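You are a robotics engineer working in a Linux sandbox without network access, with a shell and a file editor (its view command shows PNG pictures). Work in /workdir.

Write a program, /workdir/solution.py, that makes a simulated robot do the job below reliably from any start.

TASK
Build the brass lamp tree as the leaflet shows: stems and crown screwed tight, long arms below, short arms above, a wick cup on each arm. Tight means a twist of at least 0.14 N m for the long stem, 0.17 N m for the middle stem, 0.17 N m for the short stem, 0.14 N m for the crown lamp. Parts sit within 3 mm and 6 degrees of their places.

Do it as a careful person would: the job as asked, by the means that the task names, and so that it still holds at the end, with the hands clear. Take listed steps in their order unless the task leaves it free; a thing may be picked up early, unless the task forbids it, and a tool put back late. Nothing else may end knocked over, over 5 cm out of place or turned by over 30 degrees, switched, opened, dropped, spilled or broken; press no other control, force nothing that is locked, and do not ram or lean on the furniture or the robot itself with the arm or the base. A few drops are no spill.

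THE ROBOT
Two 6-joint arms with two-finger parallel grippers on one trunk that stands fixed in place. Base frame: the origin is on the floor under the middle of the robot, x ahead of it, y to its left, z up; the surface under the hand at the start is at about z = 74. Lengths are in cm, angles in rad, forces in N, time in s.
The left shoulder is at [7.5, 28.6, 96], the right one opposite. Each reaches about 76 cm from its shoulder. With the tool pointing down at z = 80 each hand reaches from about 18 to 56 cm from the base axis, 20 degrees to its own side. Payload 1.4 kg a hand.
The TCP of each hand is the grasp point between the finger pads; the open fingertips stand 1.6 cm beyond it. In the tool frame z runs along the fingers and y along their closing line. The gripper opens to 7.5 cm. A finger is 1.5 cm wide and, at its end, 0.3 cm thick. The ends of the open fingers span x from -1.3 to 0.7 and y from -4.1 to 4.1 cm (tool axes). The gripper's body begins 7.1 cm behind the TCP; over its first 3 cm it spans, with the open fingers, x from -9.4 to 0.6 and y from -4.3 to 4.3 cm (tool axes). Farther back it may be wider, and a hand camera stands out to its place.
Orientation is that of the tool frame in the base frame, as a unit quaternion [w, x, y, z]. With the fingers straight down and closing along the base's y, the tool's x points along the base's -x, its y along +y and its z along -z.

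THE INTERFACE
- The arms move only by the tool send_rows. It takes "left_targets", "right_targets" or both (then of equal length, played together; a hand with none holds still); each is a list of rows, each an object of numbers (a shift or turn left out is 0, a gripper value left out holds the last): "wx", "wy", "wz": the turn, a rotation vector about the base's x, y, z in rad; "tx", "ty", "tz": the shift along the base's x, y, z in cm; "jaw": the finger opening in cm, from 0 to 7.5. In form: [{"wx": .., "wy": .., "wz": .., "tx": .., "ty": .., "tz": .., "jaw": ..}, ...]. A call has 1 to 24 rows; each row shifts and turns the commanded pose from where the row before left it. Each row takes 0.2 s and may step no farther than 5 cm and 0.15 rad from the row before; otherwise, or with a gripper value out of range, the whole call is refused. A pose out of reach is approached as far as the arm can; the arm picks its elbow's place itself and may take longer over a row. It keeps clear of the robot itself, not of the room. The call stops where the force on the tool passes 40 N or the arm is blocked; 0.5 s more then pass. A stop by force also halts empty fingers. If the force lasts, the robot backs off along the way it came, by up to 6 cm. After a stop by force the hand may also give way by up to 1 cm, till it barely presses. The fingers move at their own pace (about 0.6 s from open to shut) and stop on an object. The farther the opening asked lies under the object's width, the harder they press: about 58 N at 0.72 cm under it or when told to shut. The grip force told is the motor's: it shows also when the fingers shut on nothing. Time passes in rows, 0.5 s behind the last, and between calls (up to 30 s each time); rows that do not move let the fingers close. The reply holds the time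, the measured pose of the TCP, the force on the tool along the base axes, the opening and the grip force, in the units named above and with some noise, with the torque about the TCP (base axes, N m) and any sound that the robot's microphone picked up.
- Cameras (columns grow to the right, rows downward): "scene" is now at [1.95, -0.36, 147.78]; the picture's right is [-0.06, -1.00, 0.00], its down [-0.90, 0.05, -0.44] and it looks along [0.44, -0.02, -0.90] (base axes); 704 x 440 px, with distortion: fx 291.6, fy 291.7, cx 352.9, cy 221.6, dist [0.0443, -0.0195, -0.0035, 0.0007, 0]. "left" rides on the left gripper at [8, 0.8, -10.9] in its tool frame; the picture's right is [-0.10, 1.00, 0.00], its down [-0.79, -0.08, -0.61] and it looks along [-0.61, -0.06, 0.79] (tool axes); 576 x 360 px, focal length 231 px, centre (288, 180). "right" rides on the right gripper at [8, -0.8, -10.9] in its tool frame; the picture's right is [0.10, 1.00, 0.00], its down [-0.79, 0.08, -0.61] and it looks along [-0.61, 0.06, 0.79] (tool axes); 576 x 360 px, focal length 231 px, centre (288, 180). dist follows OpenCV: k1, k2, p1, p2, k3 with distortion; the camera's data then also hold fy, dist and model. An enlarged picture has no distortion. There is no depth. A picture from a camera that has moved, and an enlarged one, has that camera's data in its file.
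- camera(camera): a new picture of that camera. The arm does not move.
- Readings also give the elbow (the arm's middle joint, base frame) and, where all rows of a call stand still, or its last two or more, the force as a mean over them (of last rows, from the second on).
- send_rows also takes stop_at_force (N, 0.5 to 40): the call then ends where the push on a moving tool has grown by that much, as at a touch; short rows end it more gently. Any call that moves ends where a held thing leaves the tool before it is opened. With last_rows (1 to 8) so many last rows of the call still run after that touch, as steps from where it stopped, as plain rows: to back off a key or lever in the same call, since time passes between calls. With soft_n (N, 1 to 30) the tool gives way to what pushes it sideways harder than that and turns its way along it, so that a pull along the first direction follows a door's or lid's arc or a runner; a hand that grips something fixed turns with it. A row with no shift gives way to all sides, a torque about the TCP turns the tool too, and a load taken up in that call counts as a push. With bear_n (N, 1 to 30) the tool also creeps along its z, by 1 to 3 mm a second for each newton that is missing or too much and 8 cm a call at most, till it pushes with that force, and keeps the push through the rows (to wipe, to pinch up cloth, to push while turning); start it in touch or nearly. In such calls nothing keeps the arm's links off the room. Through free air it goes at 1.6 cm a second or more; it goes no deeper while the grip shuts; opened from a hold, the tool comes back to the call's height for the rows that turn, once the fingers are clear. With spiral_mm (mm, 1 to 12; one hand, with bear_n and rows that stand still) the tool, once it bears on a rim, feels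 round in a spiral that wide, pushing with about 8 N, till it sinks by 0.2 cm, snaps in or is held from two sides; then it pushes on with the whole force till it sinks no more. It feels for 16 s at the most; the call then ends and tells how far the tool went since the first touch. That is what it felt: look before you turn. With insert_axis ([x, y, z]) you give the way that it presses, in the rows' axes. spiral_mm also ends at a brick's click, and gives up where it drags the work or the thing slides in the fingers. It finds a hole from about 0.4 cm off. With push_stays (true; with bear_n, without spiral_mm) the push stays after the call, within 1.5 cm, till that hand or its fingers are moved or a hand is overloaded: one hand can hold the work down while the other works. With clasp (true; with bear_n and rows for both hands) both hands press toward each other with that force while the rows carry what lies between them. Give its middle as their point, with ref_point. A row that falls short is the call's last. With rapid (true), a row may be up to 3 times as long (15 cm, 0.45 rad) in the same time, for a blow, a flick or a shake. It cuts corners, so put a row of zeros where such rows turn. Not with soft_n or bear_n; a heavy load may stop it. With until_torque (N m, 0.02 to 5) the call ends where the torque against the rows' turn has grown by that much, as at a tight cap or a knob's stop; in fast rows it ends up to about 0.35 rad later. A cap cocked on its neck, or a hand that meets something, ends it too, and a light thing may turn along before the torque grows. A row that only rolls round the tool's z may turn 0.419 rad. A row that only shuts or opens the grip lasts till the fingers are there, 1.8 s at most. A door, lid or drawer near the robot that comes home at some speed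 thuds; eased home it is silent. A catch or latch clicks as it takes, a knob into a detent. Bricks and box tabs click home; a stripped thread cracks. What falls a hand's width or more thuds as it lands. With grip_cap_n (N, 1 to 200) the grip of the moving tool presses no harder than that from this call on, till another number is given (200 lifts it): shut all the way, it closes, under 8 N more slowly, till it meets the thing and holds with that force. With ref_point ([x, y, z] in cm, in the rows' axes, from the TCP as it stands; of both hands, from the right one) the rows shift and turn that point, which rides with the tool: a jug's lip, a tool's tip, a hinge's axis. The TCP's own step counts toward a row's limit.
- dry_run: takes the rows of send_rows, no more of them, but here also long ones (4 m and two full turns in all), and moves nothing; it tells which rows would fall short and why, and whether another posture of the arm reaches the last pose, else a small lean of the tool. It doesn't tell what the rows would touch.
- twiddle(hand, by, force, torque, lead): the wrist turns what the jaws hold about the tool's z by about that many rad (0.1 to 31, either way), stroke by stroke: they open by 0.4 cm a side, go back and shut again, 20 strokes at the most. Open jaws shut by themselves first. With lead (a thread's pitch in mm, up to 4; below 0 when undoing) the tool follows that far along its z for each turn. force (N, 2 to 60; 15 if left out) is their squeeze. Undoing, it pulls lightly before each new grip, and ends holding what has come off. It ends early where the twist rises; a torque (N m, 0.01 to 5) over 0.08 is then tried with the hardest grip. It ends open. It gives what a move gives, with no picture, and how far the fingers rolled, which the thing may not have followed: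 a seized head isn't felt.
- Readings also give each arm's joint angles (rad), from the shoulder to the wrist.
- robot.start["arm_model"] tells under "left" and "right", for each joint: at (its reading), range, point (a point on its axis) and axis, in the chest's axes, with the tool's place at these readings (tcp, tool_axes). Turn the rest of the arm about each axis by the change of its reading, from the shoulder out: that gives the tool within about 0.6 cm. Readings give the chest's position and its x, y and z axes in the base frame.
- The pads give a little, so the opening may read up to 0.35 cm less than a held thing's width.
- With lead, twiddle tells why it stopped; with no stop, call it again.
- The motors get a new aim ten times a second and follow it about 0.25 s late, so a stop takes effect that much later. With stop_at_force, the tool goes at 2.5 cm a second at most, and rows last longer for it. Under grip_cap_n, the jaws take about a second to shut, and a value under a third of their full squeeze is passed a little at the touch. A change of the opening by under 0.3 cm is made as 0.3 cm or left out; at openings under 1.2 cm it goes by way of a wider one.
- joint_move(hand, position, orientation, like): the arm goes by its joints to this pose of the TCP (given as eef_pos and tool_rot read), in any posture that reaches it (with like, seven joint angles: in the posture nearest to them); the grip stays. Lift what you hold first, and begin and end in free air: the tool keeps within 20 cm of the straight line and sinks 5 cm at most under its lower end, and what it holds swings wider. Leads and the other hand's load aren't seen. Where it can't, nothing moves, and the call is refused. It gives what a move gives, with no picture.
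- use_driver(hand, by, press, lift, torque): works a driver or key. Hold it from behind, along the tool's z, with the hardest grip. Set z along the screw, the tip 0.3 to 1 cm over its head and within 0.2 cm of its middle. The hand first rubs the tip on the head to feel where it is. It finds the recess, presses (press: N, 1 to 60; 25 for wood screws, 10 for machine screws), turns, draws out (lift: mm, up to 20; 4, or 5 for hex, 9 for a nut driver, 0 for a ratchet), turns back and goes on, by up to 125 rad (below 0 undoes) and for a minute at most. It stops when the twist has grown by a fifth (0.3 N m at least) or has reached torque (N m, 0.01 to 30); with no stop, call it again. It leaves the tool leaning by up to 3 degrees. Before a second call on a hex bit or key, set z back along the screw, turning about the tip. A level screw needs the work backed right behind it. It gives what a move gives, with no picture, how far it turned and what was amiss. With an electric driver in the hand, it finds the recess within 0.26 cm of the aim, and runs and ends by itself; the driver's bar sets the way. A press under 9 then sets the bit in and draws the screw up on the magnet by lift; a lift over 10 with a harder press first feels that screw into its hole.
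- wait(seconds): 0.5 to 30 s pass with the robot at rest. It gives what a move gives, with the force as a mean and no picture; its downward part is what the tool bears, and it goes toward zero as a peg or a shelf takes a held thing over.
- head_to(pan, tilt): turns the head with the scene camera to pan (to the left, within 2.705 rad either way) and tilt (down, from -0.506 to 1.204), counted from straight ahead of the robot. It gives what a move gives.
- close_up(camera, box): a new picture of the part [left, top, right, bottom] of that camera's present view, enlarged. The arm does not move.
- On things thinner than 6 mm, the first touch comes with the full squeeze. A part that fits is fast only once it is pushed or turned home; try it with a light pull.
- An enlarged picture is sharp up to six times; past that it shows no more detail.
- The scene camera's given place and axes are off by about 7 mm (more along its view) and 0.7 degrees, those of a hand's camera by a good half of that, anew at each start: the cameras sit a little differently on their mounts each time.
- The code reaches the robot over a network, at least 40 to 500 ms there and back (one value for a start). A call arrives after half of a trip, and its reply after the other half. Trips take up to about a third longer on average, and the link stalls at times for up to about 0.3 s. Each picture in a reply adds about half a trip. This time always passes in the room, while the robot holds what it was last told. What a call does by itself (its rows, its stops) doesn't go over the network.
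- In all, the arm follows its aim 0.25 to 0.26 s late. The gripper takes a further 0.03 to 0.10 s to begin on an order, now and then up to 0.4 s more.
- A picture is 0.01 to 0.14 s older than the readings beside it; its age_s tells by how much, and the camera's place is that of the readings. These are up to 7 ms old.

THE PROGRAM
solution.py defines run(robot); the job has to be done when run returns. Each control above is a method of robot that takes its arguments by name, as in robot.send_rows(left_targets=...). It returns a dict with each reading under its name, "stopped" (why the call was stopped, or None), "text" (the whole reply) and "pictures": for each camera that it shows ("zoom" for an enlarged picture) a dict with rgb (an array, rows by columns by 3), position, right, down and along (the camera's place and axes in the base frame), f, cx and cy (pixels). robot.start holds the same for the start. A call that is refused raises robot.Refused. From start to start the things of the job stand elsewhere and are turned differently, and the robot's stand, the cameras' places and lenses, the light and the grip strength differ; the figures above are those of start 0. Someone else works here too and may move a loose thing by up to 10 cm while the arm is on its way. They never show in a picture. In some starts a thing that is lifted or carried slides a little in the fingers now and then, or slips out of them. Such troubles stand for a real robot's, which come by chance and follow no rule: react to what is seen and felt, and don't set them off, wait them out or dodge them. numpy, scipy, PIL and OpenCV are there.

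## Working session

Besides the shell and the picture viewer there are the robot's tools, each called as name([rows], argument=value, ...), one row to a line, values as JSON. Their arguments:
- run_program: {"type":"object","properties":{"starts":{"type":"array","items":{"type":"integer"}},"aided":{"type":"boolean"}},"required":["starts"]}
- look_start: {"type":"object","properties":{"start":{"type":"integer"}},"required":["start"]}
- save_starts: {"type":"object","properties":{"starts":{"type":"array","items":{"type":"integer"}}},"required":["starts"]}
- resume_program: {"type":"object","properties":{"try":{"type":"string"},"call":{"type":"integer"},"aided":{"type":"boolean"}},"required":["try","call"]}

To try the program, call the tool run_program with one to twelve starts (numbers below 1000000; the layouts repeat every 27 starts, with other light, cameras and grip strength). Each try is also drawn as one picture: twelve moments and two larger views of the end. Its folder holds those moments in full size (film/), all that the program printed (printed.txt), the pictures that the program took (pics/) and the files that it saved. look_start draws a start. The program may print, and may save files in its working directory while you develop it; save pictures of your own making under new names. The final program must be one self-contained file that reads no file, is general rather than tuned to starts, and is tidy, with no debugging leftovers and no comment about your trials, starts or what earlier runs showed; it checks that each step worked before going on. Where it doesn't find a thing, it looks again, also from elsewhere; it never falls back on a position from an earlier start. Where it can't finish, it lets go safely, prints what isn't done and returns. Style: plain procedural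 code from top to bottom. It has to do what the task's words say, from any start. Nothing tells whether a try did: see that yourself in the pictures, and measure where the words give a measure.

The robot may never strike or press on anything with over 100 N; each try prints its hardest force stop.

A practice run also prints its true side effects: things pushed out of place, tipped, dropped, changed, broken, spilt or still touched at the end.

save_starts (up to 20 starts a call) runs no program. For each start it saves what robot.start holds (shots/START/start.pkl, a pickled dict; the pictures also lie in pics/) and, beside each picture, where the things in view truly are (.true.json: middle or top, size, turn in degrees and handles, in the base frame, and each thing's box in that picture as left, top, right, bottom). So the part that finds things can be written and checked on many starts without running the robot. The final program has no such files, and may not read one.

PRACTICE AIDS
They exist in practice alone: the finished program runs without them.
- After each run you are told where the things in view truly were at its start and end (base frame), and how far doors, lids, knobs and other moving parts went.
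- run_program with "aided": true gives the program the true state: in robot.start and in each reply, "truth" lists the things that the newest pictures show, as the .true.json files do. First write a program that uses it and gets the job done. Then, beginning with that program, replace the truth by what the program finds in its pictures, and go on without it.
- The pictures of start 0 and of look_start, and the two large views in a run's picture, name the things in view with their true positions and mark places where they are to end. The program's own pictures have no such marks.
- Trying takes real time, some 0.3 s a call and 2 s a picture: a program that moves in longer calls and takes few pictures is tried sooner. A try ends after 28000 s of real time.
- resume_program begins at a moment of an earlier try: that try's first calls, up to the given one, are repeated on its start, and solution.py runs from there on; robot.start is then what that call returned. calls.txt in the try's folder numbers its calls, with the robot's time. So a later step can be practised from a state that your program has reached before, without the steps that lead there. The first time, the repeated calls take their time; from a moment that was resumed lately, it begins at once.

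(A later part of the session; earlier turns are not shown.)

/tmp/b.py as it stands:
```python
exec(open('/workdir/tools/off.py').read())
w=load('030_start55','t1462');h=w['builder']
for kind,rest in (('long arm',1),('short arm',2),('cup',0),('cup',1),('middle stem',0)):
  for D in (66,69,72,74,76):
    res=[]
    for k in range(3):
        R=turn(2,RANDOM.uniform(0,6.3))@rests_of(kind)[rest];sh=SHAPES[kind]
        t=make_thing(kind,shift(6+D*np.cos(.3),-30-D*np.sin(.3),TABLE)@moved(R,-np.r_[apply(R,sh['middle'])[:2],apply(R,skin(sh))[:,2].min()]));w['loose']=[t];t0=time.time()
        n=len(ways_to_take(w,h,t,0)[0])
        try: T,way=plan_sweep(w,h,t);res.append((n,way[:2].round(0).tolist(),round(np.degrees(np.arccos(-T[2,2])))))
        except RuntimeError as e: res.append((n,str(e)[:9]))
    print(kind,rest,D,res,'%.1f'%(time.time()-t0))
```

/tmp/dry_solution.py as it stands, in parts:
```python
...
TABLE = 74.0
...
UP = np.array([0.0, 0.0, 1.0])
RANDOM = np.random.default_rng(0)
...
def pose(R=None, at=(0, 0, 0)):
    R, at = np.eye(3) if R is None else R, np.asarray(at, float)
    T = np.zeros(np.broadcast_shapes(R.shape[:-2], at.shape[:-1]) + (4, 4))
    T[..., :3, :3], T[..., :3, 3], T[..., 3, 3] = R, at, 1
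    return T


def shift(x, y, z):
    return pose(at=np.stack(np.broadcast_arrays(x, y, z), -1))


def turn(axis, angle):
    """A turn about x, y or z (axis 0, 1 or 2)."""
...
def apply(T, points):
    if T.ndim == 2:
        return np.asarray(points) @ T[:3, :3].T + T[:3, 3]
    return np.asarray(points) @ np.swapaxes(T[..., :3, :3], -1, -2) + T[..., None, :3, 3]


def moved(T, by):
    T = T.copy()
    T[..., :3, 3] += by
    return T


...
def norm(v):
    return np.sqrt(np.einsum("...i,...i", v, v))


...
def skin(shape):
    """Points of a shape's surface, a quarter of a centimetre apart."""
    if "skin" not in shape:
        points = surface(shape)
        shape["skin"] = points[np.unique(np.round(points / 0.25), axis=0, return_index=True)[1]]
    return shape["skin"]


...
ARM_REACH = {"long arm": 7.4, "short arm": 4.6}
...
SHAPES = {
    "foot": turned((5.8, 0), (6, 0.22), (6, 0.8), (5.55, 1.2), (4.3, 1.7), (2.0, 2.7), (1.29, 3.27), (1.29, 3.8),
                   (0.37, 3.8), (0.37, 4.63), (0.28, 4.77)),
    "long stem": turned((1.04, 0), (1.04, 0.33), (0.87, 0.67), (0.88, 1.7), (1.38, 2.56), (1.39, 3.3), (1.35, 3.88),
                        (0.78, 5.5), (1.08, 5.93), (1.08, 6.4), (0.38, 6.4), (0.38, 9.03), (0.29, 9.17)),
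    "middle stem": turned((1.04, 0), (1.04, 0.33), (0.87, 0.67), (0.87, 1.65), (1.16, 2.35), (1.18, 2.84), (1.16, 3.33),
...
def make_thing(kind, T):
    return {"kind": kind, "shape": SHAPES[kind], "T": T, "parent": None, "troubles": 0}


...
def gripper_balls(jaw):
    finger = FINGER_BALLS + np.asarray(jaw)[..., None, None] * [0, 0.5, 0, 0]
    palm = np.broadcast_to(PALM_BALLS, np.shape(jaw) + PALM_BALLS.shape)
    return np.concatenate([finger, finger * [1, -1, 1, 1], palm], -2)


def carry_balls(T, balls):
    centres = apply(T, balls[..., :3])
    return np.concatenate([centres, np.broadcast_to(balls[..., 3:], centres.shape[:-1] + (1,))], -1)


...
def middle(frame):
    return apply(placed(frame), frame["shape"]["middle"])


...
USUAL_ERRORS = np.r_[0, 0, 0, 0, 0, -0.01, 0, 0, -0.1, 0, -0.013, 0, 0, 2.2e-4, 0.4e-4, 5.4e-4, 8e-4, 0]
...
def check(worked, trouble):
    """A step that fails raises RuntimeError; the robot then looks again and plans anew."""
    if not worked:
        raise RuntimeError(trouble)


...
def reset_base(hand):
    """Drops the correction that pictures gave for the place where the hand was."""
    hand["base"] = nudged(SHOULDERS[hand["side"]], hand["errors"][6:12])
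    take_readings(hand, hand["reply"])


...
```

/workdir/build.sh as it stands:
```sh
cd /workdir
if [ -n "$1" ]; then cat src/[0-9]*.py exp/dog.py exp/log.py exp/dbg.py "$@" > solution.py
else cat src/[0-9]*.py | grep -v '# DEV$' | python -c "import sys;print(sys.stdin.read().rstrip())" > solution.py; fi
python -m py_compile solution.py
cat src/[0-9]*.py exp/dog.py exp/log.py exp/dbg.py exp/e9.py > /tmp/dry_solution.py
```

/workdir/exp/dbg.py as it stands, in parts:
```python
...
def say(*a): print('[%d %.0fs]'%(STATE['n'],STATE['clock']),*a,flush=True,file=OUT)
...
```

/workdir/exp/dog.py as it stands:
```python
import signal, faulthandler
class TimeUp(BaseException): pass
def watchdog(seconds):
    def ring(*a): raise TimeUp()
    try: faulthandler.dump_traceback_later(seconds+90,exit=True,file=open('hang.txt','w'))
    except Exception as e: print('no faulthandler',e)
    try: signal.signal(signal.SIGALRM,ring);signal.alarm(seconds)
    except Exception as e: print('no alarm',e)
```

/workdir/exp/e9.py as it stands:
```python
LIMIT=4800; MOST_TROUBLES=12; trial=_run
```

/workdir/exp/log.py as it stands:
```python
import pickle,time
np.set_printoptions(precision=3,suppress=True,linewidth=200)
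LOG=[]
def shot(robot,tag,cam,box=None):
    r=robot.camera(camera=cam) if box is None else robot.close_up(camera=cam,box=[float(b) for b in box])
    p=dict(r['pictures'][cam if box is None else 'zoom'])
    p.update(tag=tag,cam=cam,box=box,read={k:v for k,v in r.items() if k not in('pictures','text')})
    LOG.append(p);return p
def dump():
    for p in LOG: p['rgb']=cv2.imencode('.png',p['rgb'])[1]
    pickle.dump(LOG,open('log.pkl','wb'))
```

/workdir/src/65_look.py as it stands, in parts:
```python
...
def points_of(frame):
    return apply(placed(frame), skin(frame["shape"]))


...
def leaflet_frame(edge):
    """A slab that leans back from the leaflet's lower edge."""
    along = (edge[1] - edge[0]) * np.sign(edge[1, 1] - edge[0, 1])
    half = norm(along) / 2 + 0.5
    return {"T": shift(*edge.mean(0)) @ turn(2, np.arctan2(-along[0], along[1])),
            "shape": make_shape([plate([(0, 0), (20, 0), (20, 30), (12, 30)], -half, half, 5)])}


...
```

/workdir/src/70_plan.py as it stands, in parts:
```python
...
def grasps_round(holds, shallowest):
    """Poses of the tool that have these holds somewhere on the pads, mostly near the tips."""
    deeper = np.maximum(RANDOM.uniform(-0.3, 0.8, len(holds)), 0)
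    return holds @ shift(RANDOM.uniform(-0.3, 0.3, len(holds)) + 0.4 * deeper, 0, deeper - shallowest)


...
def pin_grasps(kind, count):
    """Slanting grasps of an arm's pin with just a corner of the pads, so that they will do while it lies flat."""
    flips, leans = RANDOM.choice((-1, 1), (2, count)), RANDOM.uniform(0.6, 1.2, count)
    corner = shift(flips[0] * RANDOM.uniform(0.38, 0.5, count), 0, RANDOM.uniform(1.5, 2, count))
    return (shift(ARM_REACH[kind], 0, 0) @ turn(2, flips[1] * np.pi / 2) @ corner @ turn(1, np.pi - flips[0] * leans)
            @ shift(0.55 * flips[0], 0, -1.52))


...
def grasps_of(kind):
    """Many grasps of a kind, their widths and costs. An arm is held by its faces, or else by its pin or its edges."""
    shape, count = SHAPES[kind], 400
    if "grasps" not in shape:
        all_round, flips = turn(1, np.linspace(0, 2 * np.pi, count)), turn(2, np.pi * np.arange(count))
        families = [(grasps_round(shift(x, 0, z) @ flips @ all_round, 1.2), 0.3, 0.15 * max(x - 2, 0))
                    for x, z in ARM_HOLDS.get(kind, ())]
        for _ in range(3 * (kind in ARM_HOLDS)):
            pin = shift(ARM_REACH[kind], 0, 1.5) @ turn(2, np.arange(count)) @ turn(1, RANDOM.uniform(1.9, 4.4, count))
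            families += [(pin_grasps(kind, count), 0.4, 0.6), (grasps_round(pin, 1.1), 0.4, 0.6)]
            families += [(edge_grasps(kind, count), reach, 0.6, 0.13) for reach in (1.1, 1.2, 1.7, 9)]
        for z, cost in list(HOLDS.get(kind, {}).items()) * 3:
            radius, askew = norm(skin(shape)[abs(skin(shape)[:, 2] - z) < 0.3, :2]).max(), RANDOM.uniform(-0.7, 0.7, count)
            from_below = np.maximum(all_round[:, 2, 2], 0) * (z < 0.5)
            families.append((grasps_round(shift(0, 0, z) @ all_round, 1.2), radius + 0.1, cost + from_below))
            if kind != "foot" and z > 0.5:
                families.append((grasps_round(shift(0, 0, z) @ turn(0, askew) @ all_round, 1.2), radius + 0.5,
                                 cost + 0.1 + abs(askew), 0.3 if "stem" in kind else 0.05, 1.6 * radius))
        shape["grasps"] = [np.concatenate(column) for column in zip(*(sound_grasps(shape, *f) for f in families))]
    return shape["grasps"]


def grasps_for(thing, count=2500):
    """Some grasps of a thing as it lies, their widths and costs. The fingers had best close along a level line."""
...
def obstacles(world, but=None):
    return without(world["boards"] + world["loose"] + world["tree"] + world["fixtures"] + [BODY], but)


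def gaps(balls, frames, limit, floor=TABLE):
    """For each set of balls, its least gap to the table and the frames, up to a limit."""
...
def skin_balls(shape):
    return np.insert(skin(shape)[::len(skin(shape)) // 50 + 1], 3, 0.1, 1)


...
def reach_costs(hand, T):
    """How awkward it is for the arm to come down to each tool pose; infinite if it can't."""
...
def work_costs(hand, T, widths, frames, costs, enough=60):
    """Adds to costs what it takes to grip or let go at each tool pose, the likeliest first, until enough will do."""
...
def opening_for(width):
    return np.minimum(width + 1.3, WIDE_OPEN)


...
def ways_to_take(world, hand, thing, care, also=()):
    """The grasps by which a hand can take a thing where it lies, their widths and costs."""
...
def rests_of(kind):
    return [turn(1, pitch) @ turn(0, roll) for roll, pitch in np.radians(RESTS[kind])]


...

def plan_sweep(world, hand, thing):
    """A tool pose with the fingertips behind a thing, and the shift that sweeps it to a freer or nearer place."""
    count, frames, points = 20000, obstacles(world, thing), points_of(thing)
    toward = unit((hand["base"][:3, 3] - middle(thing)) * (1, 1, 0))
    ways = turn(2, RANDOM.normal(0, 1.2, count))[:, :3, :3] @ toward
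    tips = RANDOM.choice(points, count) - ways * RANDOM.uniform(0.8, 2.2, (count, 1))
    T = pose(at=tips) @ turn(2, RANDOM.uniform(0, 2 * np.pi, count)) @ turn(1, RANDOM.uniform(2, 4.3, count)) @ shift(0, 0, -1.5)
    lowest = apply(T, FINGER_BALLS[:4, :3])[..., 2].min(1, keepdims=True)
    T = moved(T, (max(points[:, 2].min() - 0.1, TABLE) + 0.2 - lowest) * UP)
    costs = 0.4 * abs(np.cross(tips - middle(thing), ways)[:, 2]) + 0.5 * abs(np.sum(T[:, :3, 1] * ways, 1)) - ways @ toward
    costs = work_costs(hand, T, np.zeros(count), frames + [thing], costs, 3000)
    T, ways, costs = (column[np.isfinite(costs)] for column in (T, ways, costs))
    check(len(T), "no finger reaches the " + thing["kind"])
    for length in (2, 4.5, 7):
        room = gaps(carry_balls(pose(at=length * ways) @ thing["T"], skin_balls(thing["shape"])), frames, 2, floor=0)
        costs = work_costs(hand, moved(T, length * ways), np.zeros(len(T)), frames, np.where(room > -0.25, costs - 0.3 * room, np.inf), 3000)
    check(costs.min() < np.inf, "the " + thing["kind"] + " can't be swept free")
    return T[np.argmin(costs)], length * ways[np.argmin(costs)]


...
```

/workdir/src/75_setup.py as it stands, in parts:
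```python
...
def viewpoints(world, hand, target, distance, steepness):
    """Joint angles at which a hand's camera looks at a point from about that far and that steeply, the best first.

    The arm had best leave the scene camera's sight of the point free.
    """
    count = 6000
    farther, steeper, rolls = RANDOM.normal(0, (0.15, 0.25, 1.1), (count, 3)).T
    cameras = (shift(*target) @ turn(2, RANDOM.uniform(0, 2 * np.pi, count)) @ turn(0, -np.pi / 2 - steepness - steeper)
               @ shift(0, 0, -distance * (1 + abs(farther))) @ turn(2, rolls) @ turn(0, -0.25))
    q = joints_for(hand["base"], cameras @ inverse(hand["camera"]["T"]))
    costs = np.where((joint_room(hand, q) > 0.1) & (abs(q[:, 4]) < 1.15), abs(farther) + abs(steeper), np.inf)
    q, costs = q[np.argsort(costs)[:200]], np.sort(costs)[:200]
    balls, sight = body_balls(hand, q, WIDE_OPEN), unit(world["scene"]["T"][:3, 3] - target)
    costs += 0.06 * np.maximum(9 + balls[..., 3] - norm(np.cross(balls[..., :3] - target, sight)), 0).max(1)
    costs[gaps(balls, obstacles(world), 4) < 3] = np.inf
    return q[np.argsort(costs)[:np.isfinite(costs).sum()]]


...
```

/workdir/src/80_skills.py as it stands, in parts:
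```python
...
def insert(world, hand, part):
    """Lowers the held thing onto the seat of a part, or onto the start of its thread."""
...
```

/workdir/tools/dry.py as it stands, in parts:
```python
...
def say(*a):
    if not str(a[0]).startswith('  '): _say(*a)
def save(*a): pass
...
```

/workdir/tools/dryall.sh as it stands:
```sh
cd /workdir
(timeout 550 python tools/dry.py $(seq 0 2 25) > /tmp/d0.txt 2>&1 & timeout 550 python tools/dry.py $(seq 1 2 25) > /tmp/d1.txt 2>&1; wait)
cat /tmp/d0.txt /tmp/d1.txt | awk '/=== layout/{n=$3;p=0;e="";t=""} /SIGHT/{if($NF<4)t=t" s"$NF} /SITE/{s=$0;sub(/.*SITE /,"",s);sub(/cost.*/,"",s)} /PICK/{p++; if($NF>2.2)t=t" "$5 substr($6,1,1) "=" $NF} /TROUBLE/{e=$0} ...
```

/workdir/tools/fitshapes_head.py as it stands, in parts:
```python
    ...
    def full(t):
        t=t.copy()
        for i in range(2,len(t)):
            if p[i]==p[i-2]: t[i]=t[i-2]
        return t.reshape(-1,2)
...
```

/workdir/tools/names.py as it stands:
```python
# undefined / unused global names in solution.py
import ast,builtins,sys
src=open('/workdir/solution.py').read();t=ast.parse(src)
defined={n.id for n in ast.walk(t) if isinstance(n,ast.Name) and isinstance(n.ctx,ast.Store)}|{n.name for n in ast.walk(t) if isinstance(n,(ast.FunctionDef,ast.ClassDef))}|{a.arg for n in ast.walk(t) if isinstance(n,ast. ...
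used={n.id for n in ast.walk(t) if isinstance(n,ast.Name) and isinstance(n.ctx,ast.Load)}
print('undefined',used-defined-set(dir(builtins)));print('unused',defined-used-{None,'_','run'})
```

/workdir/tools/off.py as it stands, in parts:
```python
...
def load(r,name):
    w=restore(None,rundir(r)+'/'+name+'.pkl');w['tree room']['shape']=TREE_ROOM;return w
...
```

```bash
cd /workdir && python - <<'E'
import sys;sys.path.insert(0,'tools');from ed import *
sub('count, frames, points = 20000, obstacles','count, frames, points = 80000, obstacles')
sub('''ways, 1)) - ways @ toward''','''ways, 1)) - 2 * ways @ toward''')
sub('costs - 0.3 * room','costs - 0.2 * room')
E
python /tmp/b.py | head -10; bash build.sh exp/e9.py; sed -i "s/    if not str(a\[0\]).startswith('  '): _say/    if not str(a[0]).startswith('  ') or 'lookout' in str(a[0]): _say/" tools/dry.py; python tools/names.py; timeout 500 python tools/dry.py 8 | cut -c1-110 | grep -v "SIGHT\|SEAT\|HUB" | tail -60
```

```text
long arm 1 66 [(73, [-5.0, -5.0], 43), (0, [-7.0, 1.0], 50), (67, [-6.0, -4.0], 50)] 0.3
long arm 1 69 [(0, [-7.0, -0.0], 50), (0, [-7.0, -0.0], 53), (35, [-3.0, -6.0], 52)] 0.2
long arm 1 72 [(0, [-6.0, -4.0], 50), (0, 'the long '), (0, [-1.0, 7.0], 52)] 0.2
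long arm 1 74 [(0, 'the long '), (0, 'the long '), (0, 'the long ')] 0.1
long arm 1 76 [(0, 'no finger'), (0, 'no finger'), (0, 'no finger')] 0.1
short arm 2 66 [(43, [-7.0, -2.0], 54), (0, [0.0, 7.0], 52), (0, [-7.0, 2.0], 50)] 0.3
short arm 2 69 [(45, [-5.0, -5.0], 51), (0, [-5.0, 4.0], 50), (0, [-1.0, 7.0], 51)] 0.2
short arm 2 72 [(0, 'the short'), (0, [-4.0, -6.0], 55), (0, 'the short')] 0.1
short arm 2 74 [(0, 'no finger'), (0, 'no finger'), (0, 'no finger')] 0.1
short arm 2 76 [(0, 'no finger'), (0, 'no finger'), (0, 'no finger')] 0.1
undefined set()
unused {'persistent_load', 'shot', '__init__', '__getattr__', 'persistent_id', 'truths', 'resumed', 'true_of', 'dump'}
[519 1180s]   lookout 51 72 0.68 hid 0.17 [ 18.  25. 110.]
[523 1188s]   over [-0.4  0.2  5.5] [  4. -19.   0.] tcp [ 33.85 -13.46 102.32] jaw 5.60 F [0.2, -0.5, 0.1] M 
[524 1190s]   down [ 0.3 -0.3 -7. ] [-4. 24. -0.] tcp [ 34.11 -13.41 101.07] jaw 5.60 F [0.2, -0.5, 0.1] M [0,
[525 1192s]   pushed [-0. -0. -8.] [ 0. -0.  0.] tcp [ 33.97 -13.44 100.97] jaw 5.60 F [0.2, -0.5, 0.1] M [0, 
[525 1192s]   seen [-0. -0. -8.] [ 0. -0.  0.] tcp [ 33.97 -13.44 100.97] jaw 5.60 F [0.2, -0.5, 0.1] M [0, 0,
[529 1205s]   lookout 0 67 1.40 hid 0.70 [ 18.  25. 110.]
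[561 1313s]   lookout 0 50 1.71 hid 0.82 [ 18.  25. 110.]
[561 1313s] PICK the cup right [ 36.2 -27.6  75.5] up 1.00 w 3.90 lean 0 cost 0.00
[569 1328s] INSERT cup lean 0
[571 1333s]   lookout 0 51 0.56 hid 0.15 [ 18.  25. 110.]
[573 1336s]   over [-0.   1.1  5.5] [  4. -14.   0.] tcp [ 42.94 -13.72  91.59] jaw 3.90 F [0.2, -0.5, 0.1] M 
[574 1338s]   down [ 0.4 -1.5 -7. ] [-6. 17. -0.] tcp [ 42.79 -13.77  90.35] jaw 3.90 F [0.2, -0.5, 0.1] M [0,
[575 1340s]   pushed [  0.2   0.  -13.8] [-0. -0.  0.] tcp [ 42.88 -13.74  89.66] jaw 3.90 F [0.2, -0.5, 0.1] 
[575 1340s]   seen [  0.2   0.  -13.8] [-0. -0.  0.] tcp [ 42.88 -13.74  89.66] jaw 3.90 F [0.2, -0.5, 0.1] M 
[577 1344s] PICK the cup right [ 35.8 -34.2  75.5] up 1.00 w 3.90 lean 0 cost 0.00
[584 1358s] INSERT cup lean 0
[586 1363s]   lookout 0 45 0.64 hid 0.12 [ 18.  25. 110.]
[588 1366s]   over [-0.2 -1.1  5.5] [ 11. -10.   0.] tcp [35.16 -4.06 91.54] jaw 3.90 F [0.2, -0.5, 0.1] M [0,
[589 1368s]   down [-0.1  1.6 -7. ] [-14.  13.  -0.] tcp [35.06 -4.19 90.29] jaw 3.90 F [0.2, -0.5, 0.1] M [0,
[590 1370s]   pushed [ -0.    0.  -13.8] [-0.  0. -0.] tcp [35.11 -4.1  89.61] jaw 3.90 F [0.2, -0.5, 0.1] M [
[590 1370s]   seen [ -0.    0.  -13.8] [-0.  0. -0.] tcp [35.11 -4.1  89.61] jaw 3.90 F [0.2, -0.5, 0.1] M [0,
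[592 1374s] PICK the cup right [ 32.6 -40.6  75.5] up 1.00 w 3.90 lean 7 cost 0.00
[600 1390s] INSERT cup lean 7
[602 1394s] NOPATH 1
[605 1401s]   lookout 20 71 0.55 hid 0.07 [ 21.  28. 102.]
[609 1409s]   over [ 0.  -1.8  5.6] [ 20. -12.   0.] tcp [ 25.16 -11.91  92.09] jaw 3.90 F [0.2, -0.5, 0.1] M 
[610 1413s]   down [-0.4  2.5 -6.9] [-25.  16.  -0.] tcp [ 25.04 -12.11  90.84] jaw 3.90 F [0.2, -0.5, 0.1] M 
[611 1415s]   pushed [  0.1   0.  -13.8] [0. 0. 0.] tcp [ 25.1  -11.98  90.15] jaw 3.90 F [0.2, -0.5, 0.1] M [
[611 1415s]   seen [  0.1   0.  -13.8] [0. 0. 0.] tcp [ 25.1  -11.98  90.15] jaw 3.90 F [0.2, -0.5, 0.1] M [0,
[613 1419s] PICK the cup right [ 42.6 -40.4  75.5] up 1.00 w 3.90 lean 8 cost 0.00
[621 1434s] INSERT cup lean 8
[624 1440s]   lookout 0 79 0.80 hid 0.15 [ 21.  28. 102.]
[626 1443s]   over [-1.5  0.5  5.6] [  1. -21.   0.] tcp [ 33.06 -21.82  91.98] jaw 3.90 F [0.2, -0.5, 0.1] M 
[627 1446s]   down [ 2.2 -0.8 -6.9] [-2. 27. -0.] tcp [ 32.84 -21.83  90.73] jaw 3.90 F [0.2, -0.5, 0.1] M [0,
[628 1448s]   pushed [  0.    0.  -13.8] [0. 0. 0.] tcp [ 32.97 -21.82  90.04] jaw 3.90 F [0.2, -0.5, 0.1] M [
[628 1448s]   seen [  0.    0.  -13.8] [0. 0. 0.] tcp [ 32.97 -21.82  90.04] jaw 3.90 F [0.2, -0.5, 0.1] M [0,
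[630 1452s] PICK the cup right [ 63.9 -11.5  75.5] up 1.00 w 3.90 lean 37 cost 0.31
[638 1467s] INSERT cup lean 37
[640 1472s]   lookout 0 67 0.45 hid 0.15 [ 21.  28. 102.]
[642 1475s]   over [0.1 0.  5.5] [ 16. -13.   0.] tcp [ 27.43 -11.42  98.71] jaw 3.90 F [0.2, -0.5, 0.1] M [0,
[643 1478s]   down [ 0.1 -0.4 -7. ] [-20.  17.  -0.] tcp [ 27.51 -11.34  97.47] jaw 3.90 F [0.2, -0.5, 0.1] M 
[644 1480s]   pushed [  0.   -0.  -13.8] [-0.  0. -0.] tcp [ 27.46 -11.37  96.79] jaw 3.90 F [0.2, -0.5, 0.1] 
[644 1480s]   seen [  0.   -0.  -13.8] [-0.  0. -0.] tcp [ 27.46 -11.37  96.79] jaw 3.90 F [0.2, -0.5, 0.1] M 
[646 1484s] PICK the cup right [ 39.6 -46.3  75.5] up 1.00 w 3.90 lean 13 cost 0.02
[653 1498s] INSERT cup lean 13
[655 1501s]   lookout 23 62 0.92 hid 0.11 [ 50.  19. 105.]
[659 1507s]   over [ 0.  -0.   5.5] [  2. -19.   0.] tcp [ 35.6  -18.95  98.9 ] jaw 3.90 F [0.2, -0.5, 0.1] M 
[660 1510s]   down [-0.3  0.  -7. ] [-3. 24. -0.] tcp [ 35.71 -18.94  97.64] jaw 3.90 F [0.2, -0.5, 0.1] M [0,
[661 1512s]   pushed [ -0.   -0.  -13.8] [-0.  0. -0.] tcp [ 35.65 -18.94  96.97] jaw 3.90 F [0.2, -0.5, 0.1] 
[661 1512s]   seen [ -0.   -0.  -13.8] [-0.  0. -0.] tcp [ 35.65 -18.94  96.97] jaw 3.90 F [0.2, -0.5, 0.1] M 
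[663 1516s] PICK the cup right [ 61.6 -55.4  75.5] up 1.00 w 3.90 lean 37 cost 0.31
[670 1528s] INSERT cup lean 37
[672 1533s]   lookout 22 60 0.65 hid 0.15 [ 20.  21. 105.]
[676 1539s]   over [0.  0.  5.5] [  8. -12.   0.] tcp [37.87 -8.91 99.21] jaw 3.90 F [0.2, -0.5, 0.1] M [0, 0,
[677 1541s]   down [-0.3  0.1 -7. ] [-10.  16.   0.] tcp [37.95 -8.86 97.98] jaw 3.90 F [0.2, -0.5, 0.1] M [0,
[678 1543s]   pushed [ -0.    0.  -13.8] [-0.  0.  0.] tcp [37.91 -8.88 97.29] jaw 3.90 F [0.2, -0.5, 0.1] M [
[678 1543s]   seen [ -0.    0.  -13.8] [-0.  0.  0.] tcp [37.91 -8.88 97.29] jaw 3.90 F [0.2, -0.5, 0.1] M [0,
[683 1555s]   lookout 0 49 1.84 hid 0.90 [ 20.  21. 105.]
The lamp tree is built.
[690 1565s] cpu 24 mem 147
```

```bash
cd /workdir && sed -i 's/    count = 6000$/    count = 15000/' src/75_setup.py && bash build.sh exp/e9.py && bash tools/dryall.sh | cut -c1-150 | sed 's/ np1//g'; cat /tmp/d0.txt /tmp/d1.txt | grep -v NOPATH | grep -A1 "INSERT" | grep -v "^--" | paste - - | sed 's/.*INSERT //; s/lean.*lookout//' | awk '{k=($2=="arm"||$2=="stem"||$2=="hub")?$2:$1; for(i=1;i<=NF;i++) if($i=="hid") h=$(i+1); print k, int(h*10)}' | sort | uniq -c | awk '{printf "%s:%s=%s ",$2,$3,$1}'
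```

```text
0 right [ 34.5 -50.6] D 35.2 crowd 1.5  picks 31 1637s] 22  longa=5.13 longa=2.89 shorta=4.46 shorta=2.42 shorta=3.33 
1 right [ 34.2 -10. ] D 34.6 crowd 3.0  picks 15 903s] 14  longa=2.38 [377 903s] TROUBLE no long arm is to be seen
2 right [ 34.7 -47.3] D 33.5 crowd 1.4  picks 30 1591s] 44  longs=2.23 longa=2.75 shorta=2.34 
3 right [ 32.6 -50.2] D 33.4 crowd 1.5  picks 32 1651s] 35  longs=2.23 longa=2.21 shorta=4.63 shorta=2.52 shorta=4.55 shorta=4.15 
4 right [ 34.  -37.2] D 29.0 crowd 2.1  picks 26 1392s] 60  longa=2.43 
5 right [ 31.7 -10.4] D 32.4 crowd 1.3  picks 26 1431s] 52  longa=4.61 longa=2.64 shorta=2.24 
6 right [ 38.9 -29.6] D 32.9 crowd 2.9  picks 28 1494s] 79  shorta=2.93 
7 right [ 39.2 -25. ] D 33.6 crowd 3.7  picks 32 1635s] 74  shorta=2.60 longa=2.60 longs=4.51 longa=2.37 shorta=4.74 shorta=2.84 
8 right [ 34.3 -12.1] D 33.5 crowd 3.4  picks 32 1560s] 98  s3 longa=2.23 longa=2.72 shorta=4.55 shorta=2.63 
9 right [ 31.6 -44.4] D 29.4 crowd 1.3  picks 28 1481s] 92  middles=3.23 shorts=2.56 longa=2.90 longa=2.50 
10 right [30.8 -6.7] D 34.0 crowd 1.4  picks 27 1430s] 116  longa=4.13 longa=2.52 np0.6 
11 right [ 34.2 -44.9] D 31.9 crowd 1.3  picks 28 1512s] 110  longa=3.13 shorta=4.60 shorta=2.65 
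12 right [ 39.7 -36.7] D 34.4 crowd 2.7  picks 19 1023s] 129  longa=2.24 middles=5.04 longs=4.41 longa=5.12 longa=4.43 longa=3.24 [431 1023s] TROU
13 right [ 36.7 -40.9] D 32.5 crowd 2.2  picks 31 1524s] 130  longa=2.43 longa=4.07 shorta=3.27 [667 1524s] TROUBLE no finger reaches the cup
14 right [32.5 -9.2] D 33.7 crowd 1.3  picks 29 1537s] 149  cupr=4.92 longs=2.92 shorts=3.40 
15 right [ 35.6 -18.9] D 31.6 crowd 2.6  picks 32 1597s] 152  s3 longa=4.36 longa=2.96 shorta=4.66 shorta=2.78 
16 right [ 34.8 -44.7] D 32.3 crowd 1.3  picks 31 1562s] 169  longs=3.77 longa=2.71 shorta=4.53 shorta=2.49 
17 left [33.3 46.7] D 32.0 crowd 1.4  picks 30 1594s] 172  longa=3.68 shorta=2.27 
18 right [ 38.3 -39.9] D 33.8 crowd 3.2  picks 30 1599s] 188  middles=3.29 shorts=3.53 shorta=4.21 
19 right [ 40.1 -29.7] D 34.1 crowd 3.0  picks 31 1613s] 192  shorta=3.19 
20 right [ 30.7 -16.1] D 28.3 crowd 3.0  picks 30 1563s] 209  s3 middles=2.42 shorta=4.43 shorta=4.50 shorta=2.43 
21 right [34.1 -9.7] D 34.7 crowd 2.3  picks 29 1525s] 211  longa=2.29 longa=2.46 shorta=2.32 
22 right [ 33.6 -17.5] D 30.3 crowd 1.8  picks 27 1435s] 228  four-sloth=2.42 shorts=2.28 longa=2.44 
23 right [ 37.5 -17.7] D 33.8 crowd 2.5  picks 15 848s] 222  cupr=6.84 [359 848s] TROUBLE no long arm is to be seen
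24 right [30.6 -7.5] D 33.3 crowd 1.6  picks 28 1476s] 248  shorta=2.46 shorta=3.16 
25 right [ 30.5 -51.3] D 32.4 crowd 2.0  picks 31 1604s] 242  shorta=4.57 shorta=4.42 shorta=4.47 shorta=4.43 shorta=2.56 
arm:1=13 arm:2=79 arm:3=43 arm:4=13 arm:5=12 arm:6=8 arm:7=2 crown:1=19 crown:2=4 cup:0=25 cup:1=122 cup:2=10 cup:3=1 cup:4=1 hub:1=2 hub:2=24 hub:3=24 hub:4=2 stem:1=21 stem:10=1 stem:2=50 stem:3=4 stem:7=2 
```

```bash
cd /workdir && for n in 12 13; do cat /tmp/d0.txt /tmp/d1.txt | awk -v n=$n '/=== layout/{on=($3==n)} on' | grep "PICK\|SET\|TROUBLE\|SWEEP" | sed 's/  */ /g' | awk '/PICK/&&$NF<1{next} {print}' | cut -c1-100; done; python - <<'E'
import pickle,numpy as np
L=pickle.load(open('/workdir/cache/layouts','rb'))
for n in range(26):
    o=[]
    for k,T in L[n]['loose']:
        p=T[:3,3]+T[:3,0]*(3.7 if k=='long arm' else 2.3 if k=='short arm' else 0)+T[:3,2]*(4 if 'stem' in k else 0)
        D=min(np.hypot(p[0]-6,p[1]-s) for s in(30,-30))
        if D>66: o.append((k,p[:2].round().tolist(),round(D,1),round(T[2,2],1)))
    if o: print(n,str(o).replace('np.float64',''))
E
```

```text
[28 55s] PICK the short arm right [ 42. -32. 75.2] up 0.97 w 0.50 lean 1 cost 1.06
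[35 68s] SET DOWN [37.8 -5.6 75.7] up 0.97
[41 79s] PICK the short arm right [ 56.9 -35.7 75.2] up 0.96 w 0.50 lean 14 cost 1.15
[48 92s] SET DOWN [ 43.9 -18.8 75.7] up 0.97
[54 103s] PICK the long arm right [ 68.2 -34.6 75.5] up 1.00 w 0.59 lean 46 cost 2.24
[61 116s] SET DOWN [36.7 1.7 75.8] up 0.99
[67 129s] PICK the middle stem left [73.1 34.3 75.2] up -0.07 w 2.52 lean 50 cost 5.04
[75 145s] SET DOWN [42.5 25.7 75.3] up -0.03
[88 169s] SET DOWN [ 39.7 -36.7 74. ] up 1.00
[94 183s] PICK the long stem left [54.1 39.1 75.4] up -0.02 w 2.78 lean 27 cost 4.41
[101 197s] SET DOWN [59.3 16.5 75.7] up -0.10
[231 556s] PICK the three-slot hub left [41.5 33.7 74.9] up 1.00 w 5.00 lean 1 cost 1.31
[238 568s] SET DOWN [42.1 6.3 74. ] up 1.00
[265 627s] PICK the short stem left [50.1 49.4 75.1] up 0.04 w 2.16 lean 28 cost 1.61
[272 641s] SET DOWN [46.1 7. 74. ] up 1.00
[333 819s] PICK the long arm right [ 57.5 -25.1 74.7] up 0.33 w 0.87 lean 41 cost 5.12
[341 838s] SET DOWN [ 59.6 -42.9 74.3] up 0.00
[347 851s] PICK the long arm right [ 56.1 -41.4 74.5] up -0.00 w 0.59 lean 52 cost 4.43
[354 865s] SET DOWN [57.6 5.2 75.8] up 0.99
[398 958s] PICK the long arm right [ 74.4 -30.4 75.4] up 0.99 w 0.50 lean 58 cost 3.24
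[405 971s] SET DOWN [35.7 8.6 75.8] up 0.99
[431 1023s] TROUBLE the long arm can't be swept free
[28 51s] PICK the cup right [ 41.1 -38.4 75.5] up 1.00 w 3.90 lean 9 cost 1.16
[35 64s] SET DOWN [ 48.6 -17.8 74. ] up 1.00
[41 75s] PICK the long arm right [ 61.1 -46.1 75.5] up 0.99 w 0.59 lean 36 cost 2.43
[48 88s] SET DOWN [ 56.4 -49.8 75.8] up 0.99
[61 113s] SET DOWN [ 36.7 -40.9 74. ] up 1.00
[68 131s] PICK the long stem left [49.4 32.6 75.3] up -0.12 w 2.16 lean 41 cost 1.82
[75 144s] SET DOWN [48.1 -1.4 74. ] up 1.00
[153 344s] PICK the middle stem left [38.3 33.4 75.1] up -0.04 w 2.36 lean 33 cost 1.32
[160 357s] SET DOWN [ 46.9 -12.3 74. ] up 1.00
[220 521s] PICK the three-slot hub left [66.1 17.8 74.9] up 1.00 w 5.00 lean 46 cost 1.49
[227 533s] SET DOWN [34.8 3.4 74. ] up 1.00
[253 588s] PICK the short stem left [42.8 20. 75.1] up 0.03 w 2.16 lean 2 cost 1.58
[260 600s] SET DOWN [41.4 8.7 75. ] up 0.03
[356 843s] PICK the long arm right [ 65.2 -22.3 75.4] up 0.99 w 0.50 lean 41 cost 1.94
[363 857s] SET DOWN [41.4 1.1 75.8] up 0.99
[389 910s] PICK the long arm left [67.9 7.1 75.5] up 1.00 w 0.59 lean 49 cost 4.07
[397 926s] SET DOWN [31.8 2.8 75.8] up 0.99
[403 939s] PICK the long arm left [35.6 2.4 75.4] up 0.99 w 0.50 lean 3 cost 1.74
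[410 952s] SET DOWN [41.4 12.1 75.8] up 0.99
[437 1010s] PICK the short arm right [ 55.4 -27.5 75.3] up -0.05 w 0.59 lean 56 cost 3.27
[445 1026s] SET DOWN [ 34.9 -13.9 75.7] up 0.97
[483 1103s] PICK the short arm right [ 39. -26.7 75.2] up 0.96 w 0.50 lean 12 cost 1.11
[490 1115s] SET DOWN [ 41.4 -12.5 75.7] up 0.97
[514 1164s] PICK the crown left [52.5 43. 76.8] up 1.00 w 5.60 lean 2 cost 1.20
[521 1177s] SET DOWN [34.6 5. 74. ] up 1.00
[667 1524s] TROUBLE no finger reaches the cup
1 [('cup', [68.0, 1.0], (68.4), (1.0))]
2 [('cup', [68.0, -0.0], (68.5), (1.0)), ('long arm', [70.0, -7.0], (67.6), (1.0))]
7 [('crown', [75.0, 24.0], (69.0), (1.0)), ('long arm', [71.0, -11.0], (67.8), (1.0)), ('long arm', [72.0, -46.0], (67.9), (1.0))]
9 [('cup', [68.0, 4.0], (67.2), (1.0))]
12 [('middle stem', [73.0, 34.0], (67.2), (-0.1)), ('cup', [74.0, -19.0], (69.3), (1.0)), ('long arm', [73.0, 0.0], (73.1), (1.0)), ('long arm', [74.0, -30.0], (68.3), (1.0))]
13 [('long arm', [68.0, 7.0], (66.1), (1.0)), ('cup', [79.0, -34.0], (73.2), (1.0))]
14 [('cup', [76.0, -33.0], (69.9), (1.0))]
16 [('cup', [68.0, -0.0], (69.1), (1.0))]
17 [('long arm', [68.0, -4.0], (67.3), (1.0))]
18 [('short arm', [71.0, -4.0], (70.1), (1.0))]
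21 [('four-slot hub', [66.0, -0.0], (67.4), (1.0)), ('long arm', [69.0, -8.0], (66.3), (1.0))]
22 [('four-slot hub', [68.0, -7.0], (66.1), (1.0))]
23 [('cup', [76.0, -41.0], (70.6), (1.0))]
```

save_starts(starts=[39,93,40,94])

```text
shots/39: start.pkl, pics/000_scene.true.json, pics/000_right.true.json, pics/000_left.true.json
shots/93: start.pkl, pics/000_scene.true.json, pics/000_right.true.json, pics/000_left.true.json
shots/40: start.pkl, pics/000_scene.true.json, pics/000_right.true.json, pics/000_left.true.json
shots/94: start.pkl, pics/000_scene.true.json, pics/000_right.true.json, pics/000_left.true.json
```

```bash
cd /workdir && python - <<'E'
import json,glob,numpy as np,pickle
for s in (12,39,93,13,40,94):
    f=glob.glob('shots/%d/pics/*scene*.true.json'%s)
    if not f: continue
    d=json.load(open(f[0]));d=d if isinstance(d,list) else d.get('things',d)
    print(s,[(t['name'][:10],t.get('centre')) for t in d if t.get('centre') and 71<t['centre'][0]<85 and abs(t['centre'][1])<50 and 'leaf' not in t['name']])
m=pickle.load(open('shots/0/start.pkl','rb'))['arm_model']['right'];print([j['range'] for j in m['joints']] if 'joints' in m else m)
E
cat > /tmp/b.py <<'E'
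exec(open('/workdir/tools/off.py').read())
L=pickle.load(open('/workdir/cache/layouts','rb'))
w=load('030_start55','t1462');w['tree']=[]
for n,(x,y) in ((12,(73,0)),(13,(79,-34)),(18,(71,-4))):
    lay=L[n]
    for k in('boards','loose'): w[k]=[make_thing(a,b.copy()) for a,b in lay[k]]
    w['fixtures']=[leaflet_frame(lay['edge'])];print(lay['edge'].round(1))
    t=min(w['loose'],key=lambda t:norm(middle(t)[:2]-(x,y)));print(t['kind'],t['T'][:3,3].round(1),t['T'][:3,0].round(2))
    for h in w['hands'].values():
        h['errors']=USUAL_ERRORS.copy();reset_base(h)
        g,wd,c=grasps_for(t,100000);r=reach_costs(h,t['T']@g);print(h['side'],len(grasps_of(t['kind'])[0]),np.isfinite(r).sum(),[len(ways_to_take(w,h,t,0)[0]) for _ in range(3)],np.unique(wd[np.isfinite(r)].round(1)))
E
python /tmp/b.py
```

```text
12 [('long lamp ', [73.5, -29.9, 75.4]), ('long lamp ', [72.2, 0.6, 75.4])]
39 [('long lamp ', [73.5, -29.9, 75.4]), ('long lamp ', [72.2, 0.6, 75.4])]
93 [('long lamp ', [73.5, -29.9, 75.4]), ('long lamp ', [72.2, 0.6, 75.4])]
13 [('wick cup', [79.0, -34.3, 75.4])]
40 [('wick cup', [79.0, -34.3, 75.4])]
94 [('wick cup', [79.0, -34.3, 75.4])]
{'at': [0.52918, 0.24836, 0.0, 1.52018, 1.37357, 1.55666, 0.51452], 'range': [[-2.58309, 3.01942], [-1.53589, 2.05949], [0.0, 0.0], [0.03491, 3.05433], [-1.53589, 1.53589], [0.03491, 3.10669], [-2.05949, 2.05949]], 'point': [[6.0, -30.0, -4.09], [7.73, -28.99, 0.0], [7.73, -28.99, 0.0], [13.33, -25.71, 25.59], [35.08, -12.99, 26.66], [38.49, -11.0, 19.26], [35.05, -12.95, 15.73]], 'axis': [[0.0, 0.0, 1.0], [-0.5048, 0.8632, 0.0], [0.0, 0.0, 0.0], [-0.5048, 0.8632, 0.0], [-0.5048, 0.8632, 0.0], [-0.8632, -0.5048, 0.0005], [-0.0076, 0.0119, -0.9999]], 'slides': [False, False, False, False, False, False, False], 'tcp': [30.55, -12.86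, 2.66], 'tool_axes': [[-0.9999, -0.0146, 0.0074], [-0.0146, 0.9998, 0.012], [-0.0076, 0.0119, -0.9999]]}
[[ 81.5 -16.7  74. ]
 [ 78.5  25.2  74. ]]
long arm [75.4  2.6 75.7] [-0.74 -0.67 -0.09]
left 2329 0 [0, 0, 0] []
right 2329 0 [0, 0, 0] []
[[ 75.9 -20.6  74. ]
 [ 74.5  21.5  74. ]]
cup [ 79.  -34.4  74. ] [1.   0.04 0.  ]
left 2507 0 [0, 0, 0] []
right 2507 3 [0, 0, 0] [3.6 3.9]
[[ 75.4 -12.2  74. ]
 [ 79.5  28.5  74. ]]
short arm [72.5 -6.2 75.8] [-0.52  0.82 -0.24]
left 2097 41 [0, 0, 0] [1.8]
right 2097 390 [7, 13, 10] [0.6]
```

```bash
cd /workdir && cat > /tmp/b.py <<'E'
exec(open('/workdir/tools/off.py').read())
L=pickle.load(open('/workdir/cache/layouts','rb'))
w=load('030_start55','t1462');w['tree']=[]
lay=L[13]
for k in('boards','loose'): w[k]=[make_thing(a,b.copy()) for a,b in lay[k]]
w['fixtures']=[leaflet_frame(lay['edge'])];print([(b['kind'],b['T'][:2,3].round(1),b['T'][:2,0].round(2)) for b in w['boards']])
t=min(w['loose'],key=lambda t:norm(middle(t)[:2]-(79,-34)));h=w['hands']['right'];h['errors']=USUAL_ERRORS.copy();reset_base(h)
print([(o['kind'],middle(o).round(0)) for o in w['loose'] if norm(middle(o)-middle(t))<22])
N=200000
for depth in (1.0,1.2,1.4,1.6,1.9):
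    head=RANDOM.uniform(-.5,.4,N);lean=RANDOM.uniform(.7,1.4,N);roll=RANDOM.uniform(-1.2,1.2,N);x=RANDOM.uniform(-.3,.3,N)
    T=shift(*(t['T'][:3,3]+2.59*UP))@turn(2,head)@turn(1,np.pi-lean)@turn(2,roll)@shift(x,0,-depth)
    r=reach_costs(h,T);ok=np.isfinite(r)
    c=work_costs(h,T,np.full(N,3.9),w['boards'],np.zeros(N),3000);k=np.isfinite(c)
    print(depth,ok.sum(),k.sum(),*[np.percentile(v[k],[0,50,100]).round(2) for v in (head,lean,abs(roll),x) if k.any()],'| reach only',*[np.percentile(v[ok],[0,50,100]).round(2) for v in (lean,abs(roll))])
E
python /tmp/b.py
```

```text
[('rack', array([ 57.6, -27. ]), array([ 1.  , -0.01])), ('peg board', array([59.2, 25. ]), array([-1.  ,  0.01]))]
[('long arm', array([ 61., -46.,  75.])), ('cup', array([ 79., -34.,  75.])), ('long arm', array([ 65., -22.,  75.]))]
1.0 25387 968 [-0.5  -0.21  0.4 ] [1.15 1.22 1.33] [0.84 1.06 1.2 ] [-0.3  -0.18  0.28] | reach only [0.94 1.11 1.35] [0.   0.98 1.2 ]
1.2 29053 1366 [-0.5  -0.22  0.4 ] [1.15 1.22 1.34] [0.84 1.09 1.2 ] [-0.3  -0.12  0.3 ] | reach only [0.93 1.11 1.35] [0.   0.95 1.2 ]
1.4 32846 1622 [-0.5  -0.21  0.4 ] [1.15 1.23 1.35] [0.82 1.11 1.2 ] [-0.3  -0.07  0.3 ] | reach only [0.91 1.1  1.36] [0.   0.93 1.2 ]
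1.6 37098 1617 [-0.5  -0.21  0.4 ] [1.15 1.23 1.35] [0.84 1.11 1.2 ] [-0.3  -0.03  0.3 ] | reach only [0.91 1.1  1.35] [0.   0.91 1.2 ]
1.9 42889 1563 [-0.5  -0.23  0.4 ] [1.16 1.24 1.36] [0.8  1.12 1.2 ] [-0.3  -0.05  0.3 ] | reach only [0.89 1.09 1.36] [0.   0.89 1.2 ]
```

```bash
cd /workdir && python - <<'E'
import sys;sys.path.insert(0,'tools');from ed import *
fn('plan_sweep','''def shoved(thing, balls, ways):
    """How far each set of balls, going its way, would shove a thing over the table."""
    slides, probes = np.zeros_like(ways), 0.2 * turn(2, np.arange(20) * np.pi / 10)[:, :, 0]
    for gone in np.linspace(0, 1, 50):
        now = balls + np.insert(gone * ways - slides, 3, 0, 1)[:, None]
        touching = gaps(now, [thing], 0.1, floor=0) < 0
        if touching.any():
            slides[touching] += probes[np.argmax(gaps(now[touching, None] - probes[:, None], [thing], 0.3, floor=0), 1), :3]
    return slides


def plan_sweep(world, hand, thing):
    """A tool pose with the fingertips beside a thing, and the shift that sweeps it to a nearer or freer place."""
    count, frames, points, out = 150000, obstacles(world, thing), points_of(thing), middle(thing) - hand["base"][:3, 3]
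    ways = 8 * turn(2, RANDOM.uniform(0, 2 * np.pi, count))[:, :3, 0]
    tips = RANDOM.normal(RANDOM.choice(points, count), (0.8, 0.8, 0)) - 0.2 * ways
    tips[:, 2] = points[:, 2].min() + RANDOM.uniform(0.1, 0.6, count) * np.ptp(points[:, 2])
    T = (pose(at=tips) @ turn(2, RANDOM.normal(np.arctan2(out[1], out[0]), 0.6, count))
         @ turn(1, RANDOM.uniform(1.8, 3.3, count)) @ turn(2, RANDOM.uniform(-2, 2, count)) @ shift(0, 0, -1.5))
    costs = work_costs(hand, T, np.zeros(count), frames + [thing], 0.01 * reach_costs(hand, moved(T, ways)), 1000)
    T, ways, costs = (column[np.isfinite(costs)] for column in (T, ways, costs))
    check(len(T), "no finger reaches the " + thing["kind"])
    fingers = gripper_balls(opening_for(0))
    slides = shoved(thing, carry_balls(moved(T, 0.15 * UP), fingers[fingers[:, 2] > -3]), ways)
    for gone in (0.3, 0.6, 1):
        room = gaps(carry_balls(pose(at=gone * slides) @ thing["T"], skin_balls(thing["shape"])), frames, 3, floor=0)
        costs = work_costs(hand, moved(T, gone * ways), np.zeros(len(T)), frames, np.where(room > -0.25, costs - 0.2 * room, np.inf), 3000)
    costs += np.maximum(norm((out + slides)[:, :2]), 55) + 0.3 * norm(ways - slides)
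    check(costs.min() < np.inf, "the " + thing["kind"] + " can't be swept free")
    say('  sweep', len(T), np.isfinite(costs).sum(), 'gain %.1f' % (norm(out[:2]) - norm((out + slides)[np.argmin(costs), :2])), slides[np.argmin(costs)].round(1))  # DEV
    return T[np.argmin(costs)], ways[np.argmin(costs)]
''')
sub('''            pin = shift(ARM_REACH[kind], 0, 1.5) @ turn(2, np.arange(count)) @ turn(1, RANDOM.uniform(1.9, 4.4, count))
            families += [(pin_grasps(kind, count), 0.4, 0.6), (grasps_round(pin, 1.1), 0.4, 0.6)]
''','''            pin = shift(ARM_REACH[kind], 0, 1.6) @ turn(2, RANDOM.uniform(0, 7, count)) @ turn(1, RANDOM.uniform(1.9, 4.4, count))
            families += [(pin_grasps(kind, count), 0.4, 0.7)] + [(grasps_round(pin, out), 0.4, 0.6) for out in (1.1, 1.25, 1.4)]
''')
E
cat > /tmp/b.py <<'E'
exec(open('/workdir/tools/off.py').read())
L=pickle.load(open('/workdir/cache/layouts','rb'))
w=load('030_start55','t1462');w['tree']=[]
for n,(x,y) in ((12,(73,0)),(18,(71,-4)),(13,(79,-34))):
    lay=L[n]
    for k in('boards','loose'): w[k]=[make_thing(a,b.copy()) for a,b in lay[k]]
    w['fixtures']=[leaflet_frame(lay['edge'])]
    t=min(w['loose'],key=lambda t:norm(middle(t)[:2]-(x,y)));print(t['kind'],t['T'][:3,3].round(1),t['T'][:3,0].round(2))
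    for h in w['hands'].values():
        h['errors']=USUAL_ERRORS.copy();reset_base(h)
        g,wd,c=grasps_of(t['kind']);r=reach_costs(h,t['T']@g);W=ways_to_take(w,h,t,0);print(h['side'],len(g),np.isfinite(r).sum(),len(W[0]),np.sort(W[2])[:3].round(1),np.unique(wd[np.isfinite(r)].round(1)),np.sort(c[np.isfinite(r)])[:3].round(2))
w['loose']=[t]
for k in range(3):
    t0=time.time();T,way=plan_sweep(w,h,t);print(way.round(1),T[:3,1:].T.round(2).tolist(),time.time()-t0)
w=load('030_start55','t1462');h=w['builder']
for kind,rest in (('long arm',1),('short arm',2)):
  for D in (66,69,72):
    for k in range(2):
        R=turn(2,RANDOM.uniform(0,6.3))@rests_of(kind)[rest];sh=SHAPES[kind]
        t=make_thing(kind,shift(6+D*np.cos(.3),-30-D*np.sin(.3),TABLE)@moved(R,-np.r_[apply(R,sh['middle'])[:2],apply(R,skin(sh))[:,2].min()]));w['loose']=[t];print(kind,D,end='')
        try: T,way=plan_sweep(w,h,t)
        except RuntimeError as e: print(e)
import resource;print(resource.getrusage(resource.RUSAGE_SELF).ru_maxrss//1024)
E
python /tmp/b.py
```

```text
long arm [75.4  2.6 75.7] [-0.74 -0.67 -0.09]
left 3169 1 4 [3.9 3.9 3.9] [0.6] [0.82]
right 3169 6 25 [2.1 2.1 2.1] [0.6] [0.73 0.73 0.73]
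short arm [72.5 -6.2 75.8] [-0.52  0.82 -0.24]
left 2866 3 17 [2.9 2.9 2.9] [0.6] [0.7  0.71 0.77]
right 2866 3 9 [3.3 3.3 3.3] [0.6] [0.78 0.78 0.81]
cup [ 79.  -34.4  74. ] [1.   0.04 0.  ]
left 2530 0 0 [] [] []
right 2530 1 0 [] [3.9] [0.08]
[1462 0s]   sweep 273 196 gain 2.7 [-3.4 -6.3  0. ]
[-2.9 -7.4  0. ] [[0.58, 0.1, 0.81], [0.81, -0.04, -0.58], [76.44, -34.1, 76.59]] 0.6232271194458008
[1462 0s]   sweep 284 210 gain 3.5 [-4.  -5.6  0. ]
[-4.1 -6.9  0. ] [[-0.48, 0.31, -0.82], [0.87, 0.12, -0.47], [79.45, -30.85, 76.44]] 0.6127641201019287
[1462 0s]   sweep 269 198 gain 1.1 [-1.8 -6.8  0. ]
[-1.7 -7.8  0. ] [[-0.43, -0.01, -0.9], [0.9, 0.11, -0.43], [76.5, -34.3, 76.42]] 0.5805878639221191
long arm 66[1462 0s]   sweep 456 318 gain 5.2 [-6.7 -3.4  0. ]
long arm 66[1462 0s]   sweep 560 387 gain 6.5 [-7.3 -1.5  0. ]
long arm 69[1462 0s]   sweep 248 149 gain 2.8 [-4.9 -5.3  0. ]
long arm 69[1462 0s]   sweep 252 170 gain 1.6 [-4.1 -6.5  0. ]
long arm 72[1462 0s]   sweep 377 246 gain 7.0 [-7.8 -1.2  0. ]
long arm 72[1462 0s]   sweep 343 219 gain 7.4 [-7.7  0.2  0. ]
short arm 66[1462 0s]   sweep 523 369 gain 6.4 [-7.5 -2.   0. ]
short arm 66[1462 0s]   sweep 582 356 gain 6.3 [-7.3 -1.9  0. ]
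short arm 69[1462 0s]   sweep 230 131 gain 3.8 [-5.7 -4.6  0. ]
short arm 69[1462 0s]   sweep 283 170 gain 2.7 [-5.  -5.9  0. ]
short arm 72[1462 0s]   sweep 195 108 gain 0.0 [0. 0. 0.]
short arm 72[1462 0s]   sweep 272 172 gain 1.4 [-3.7 -6.1  0. ]
216
```

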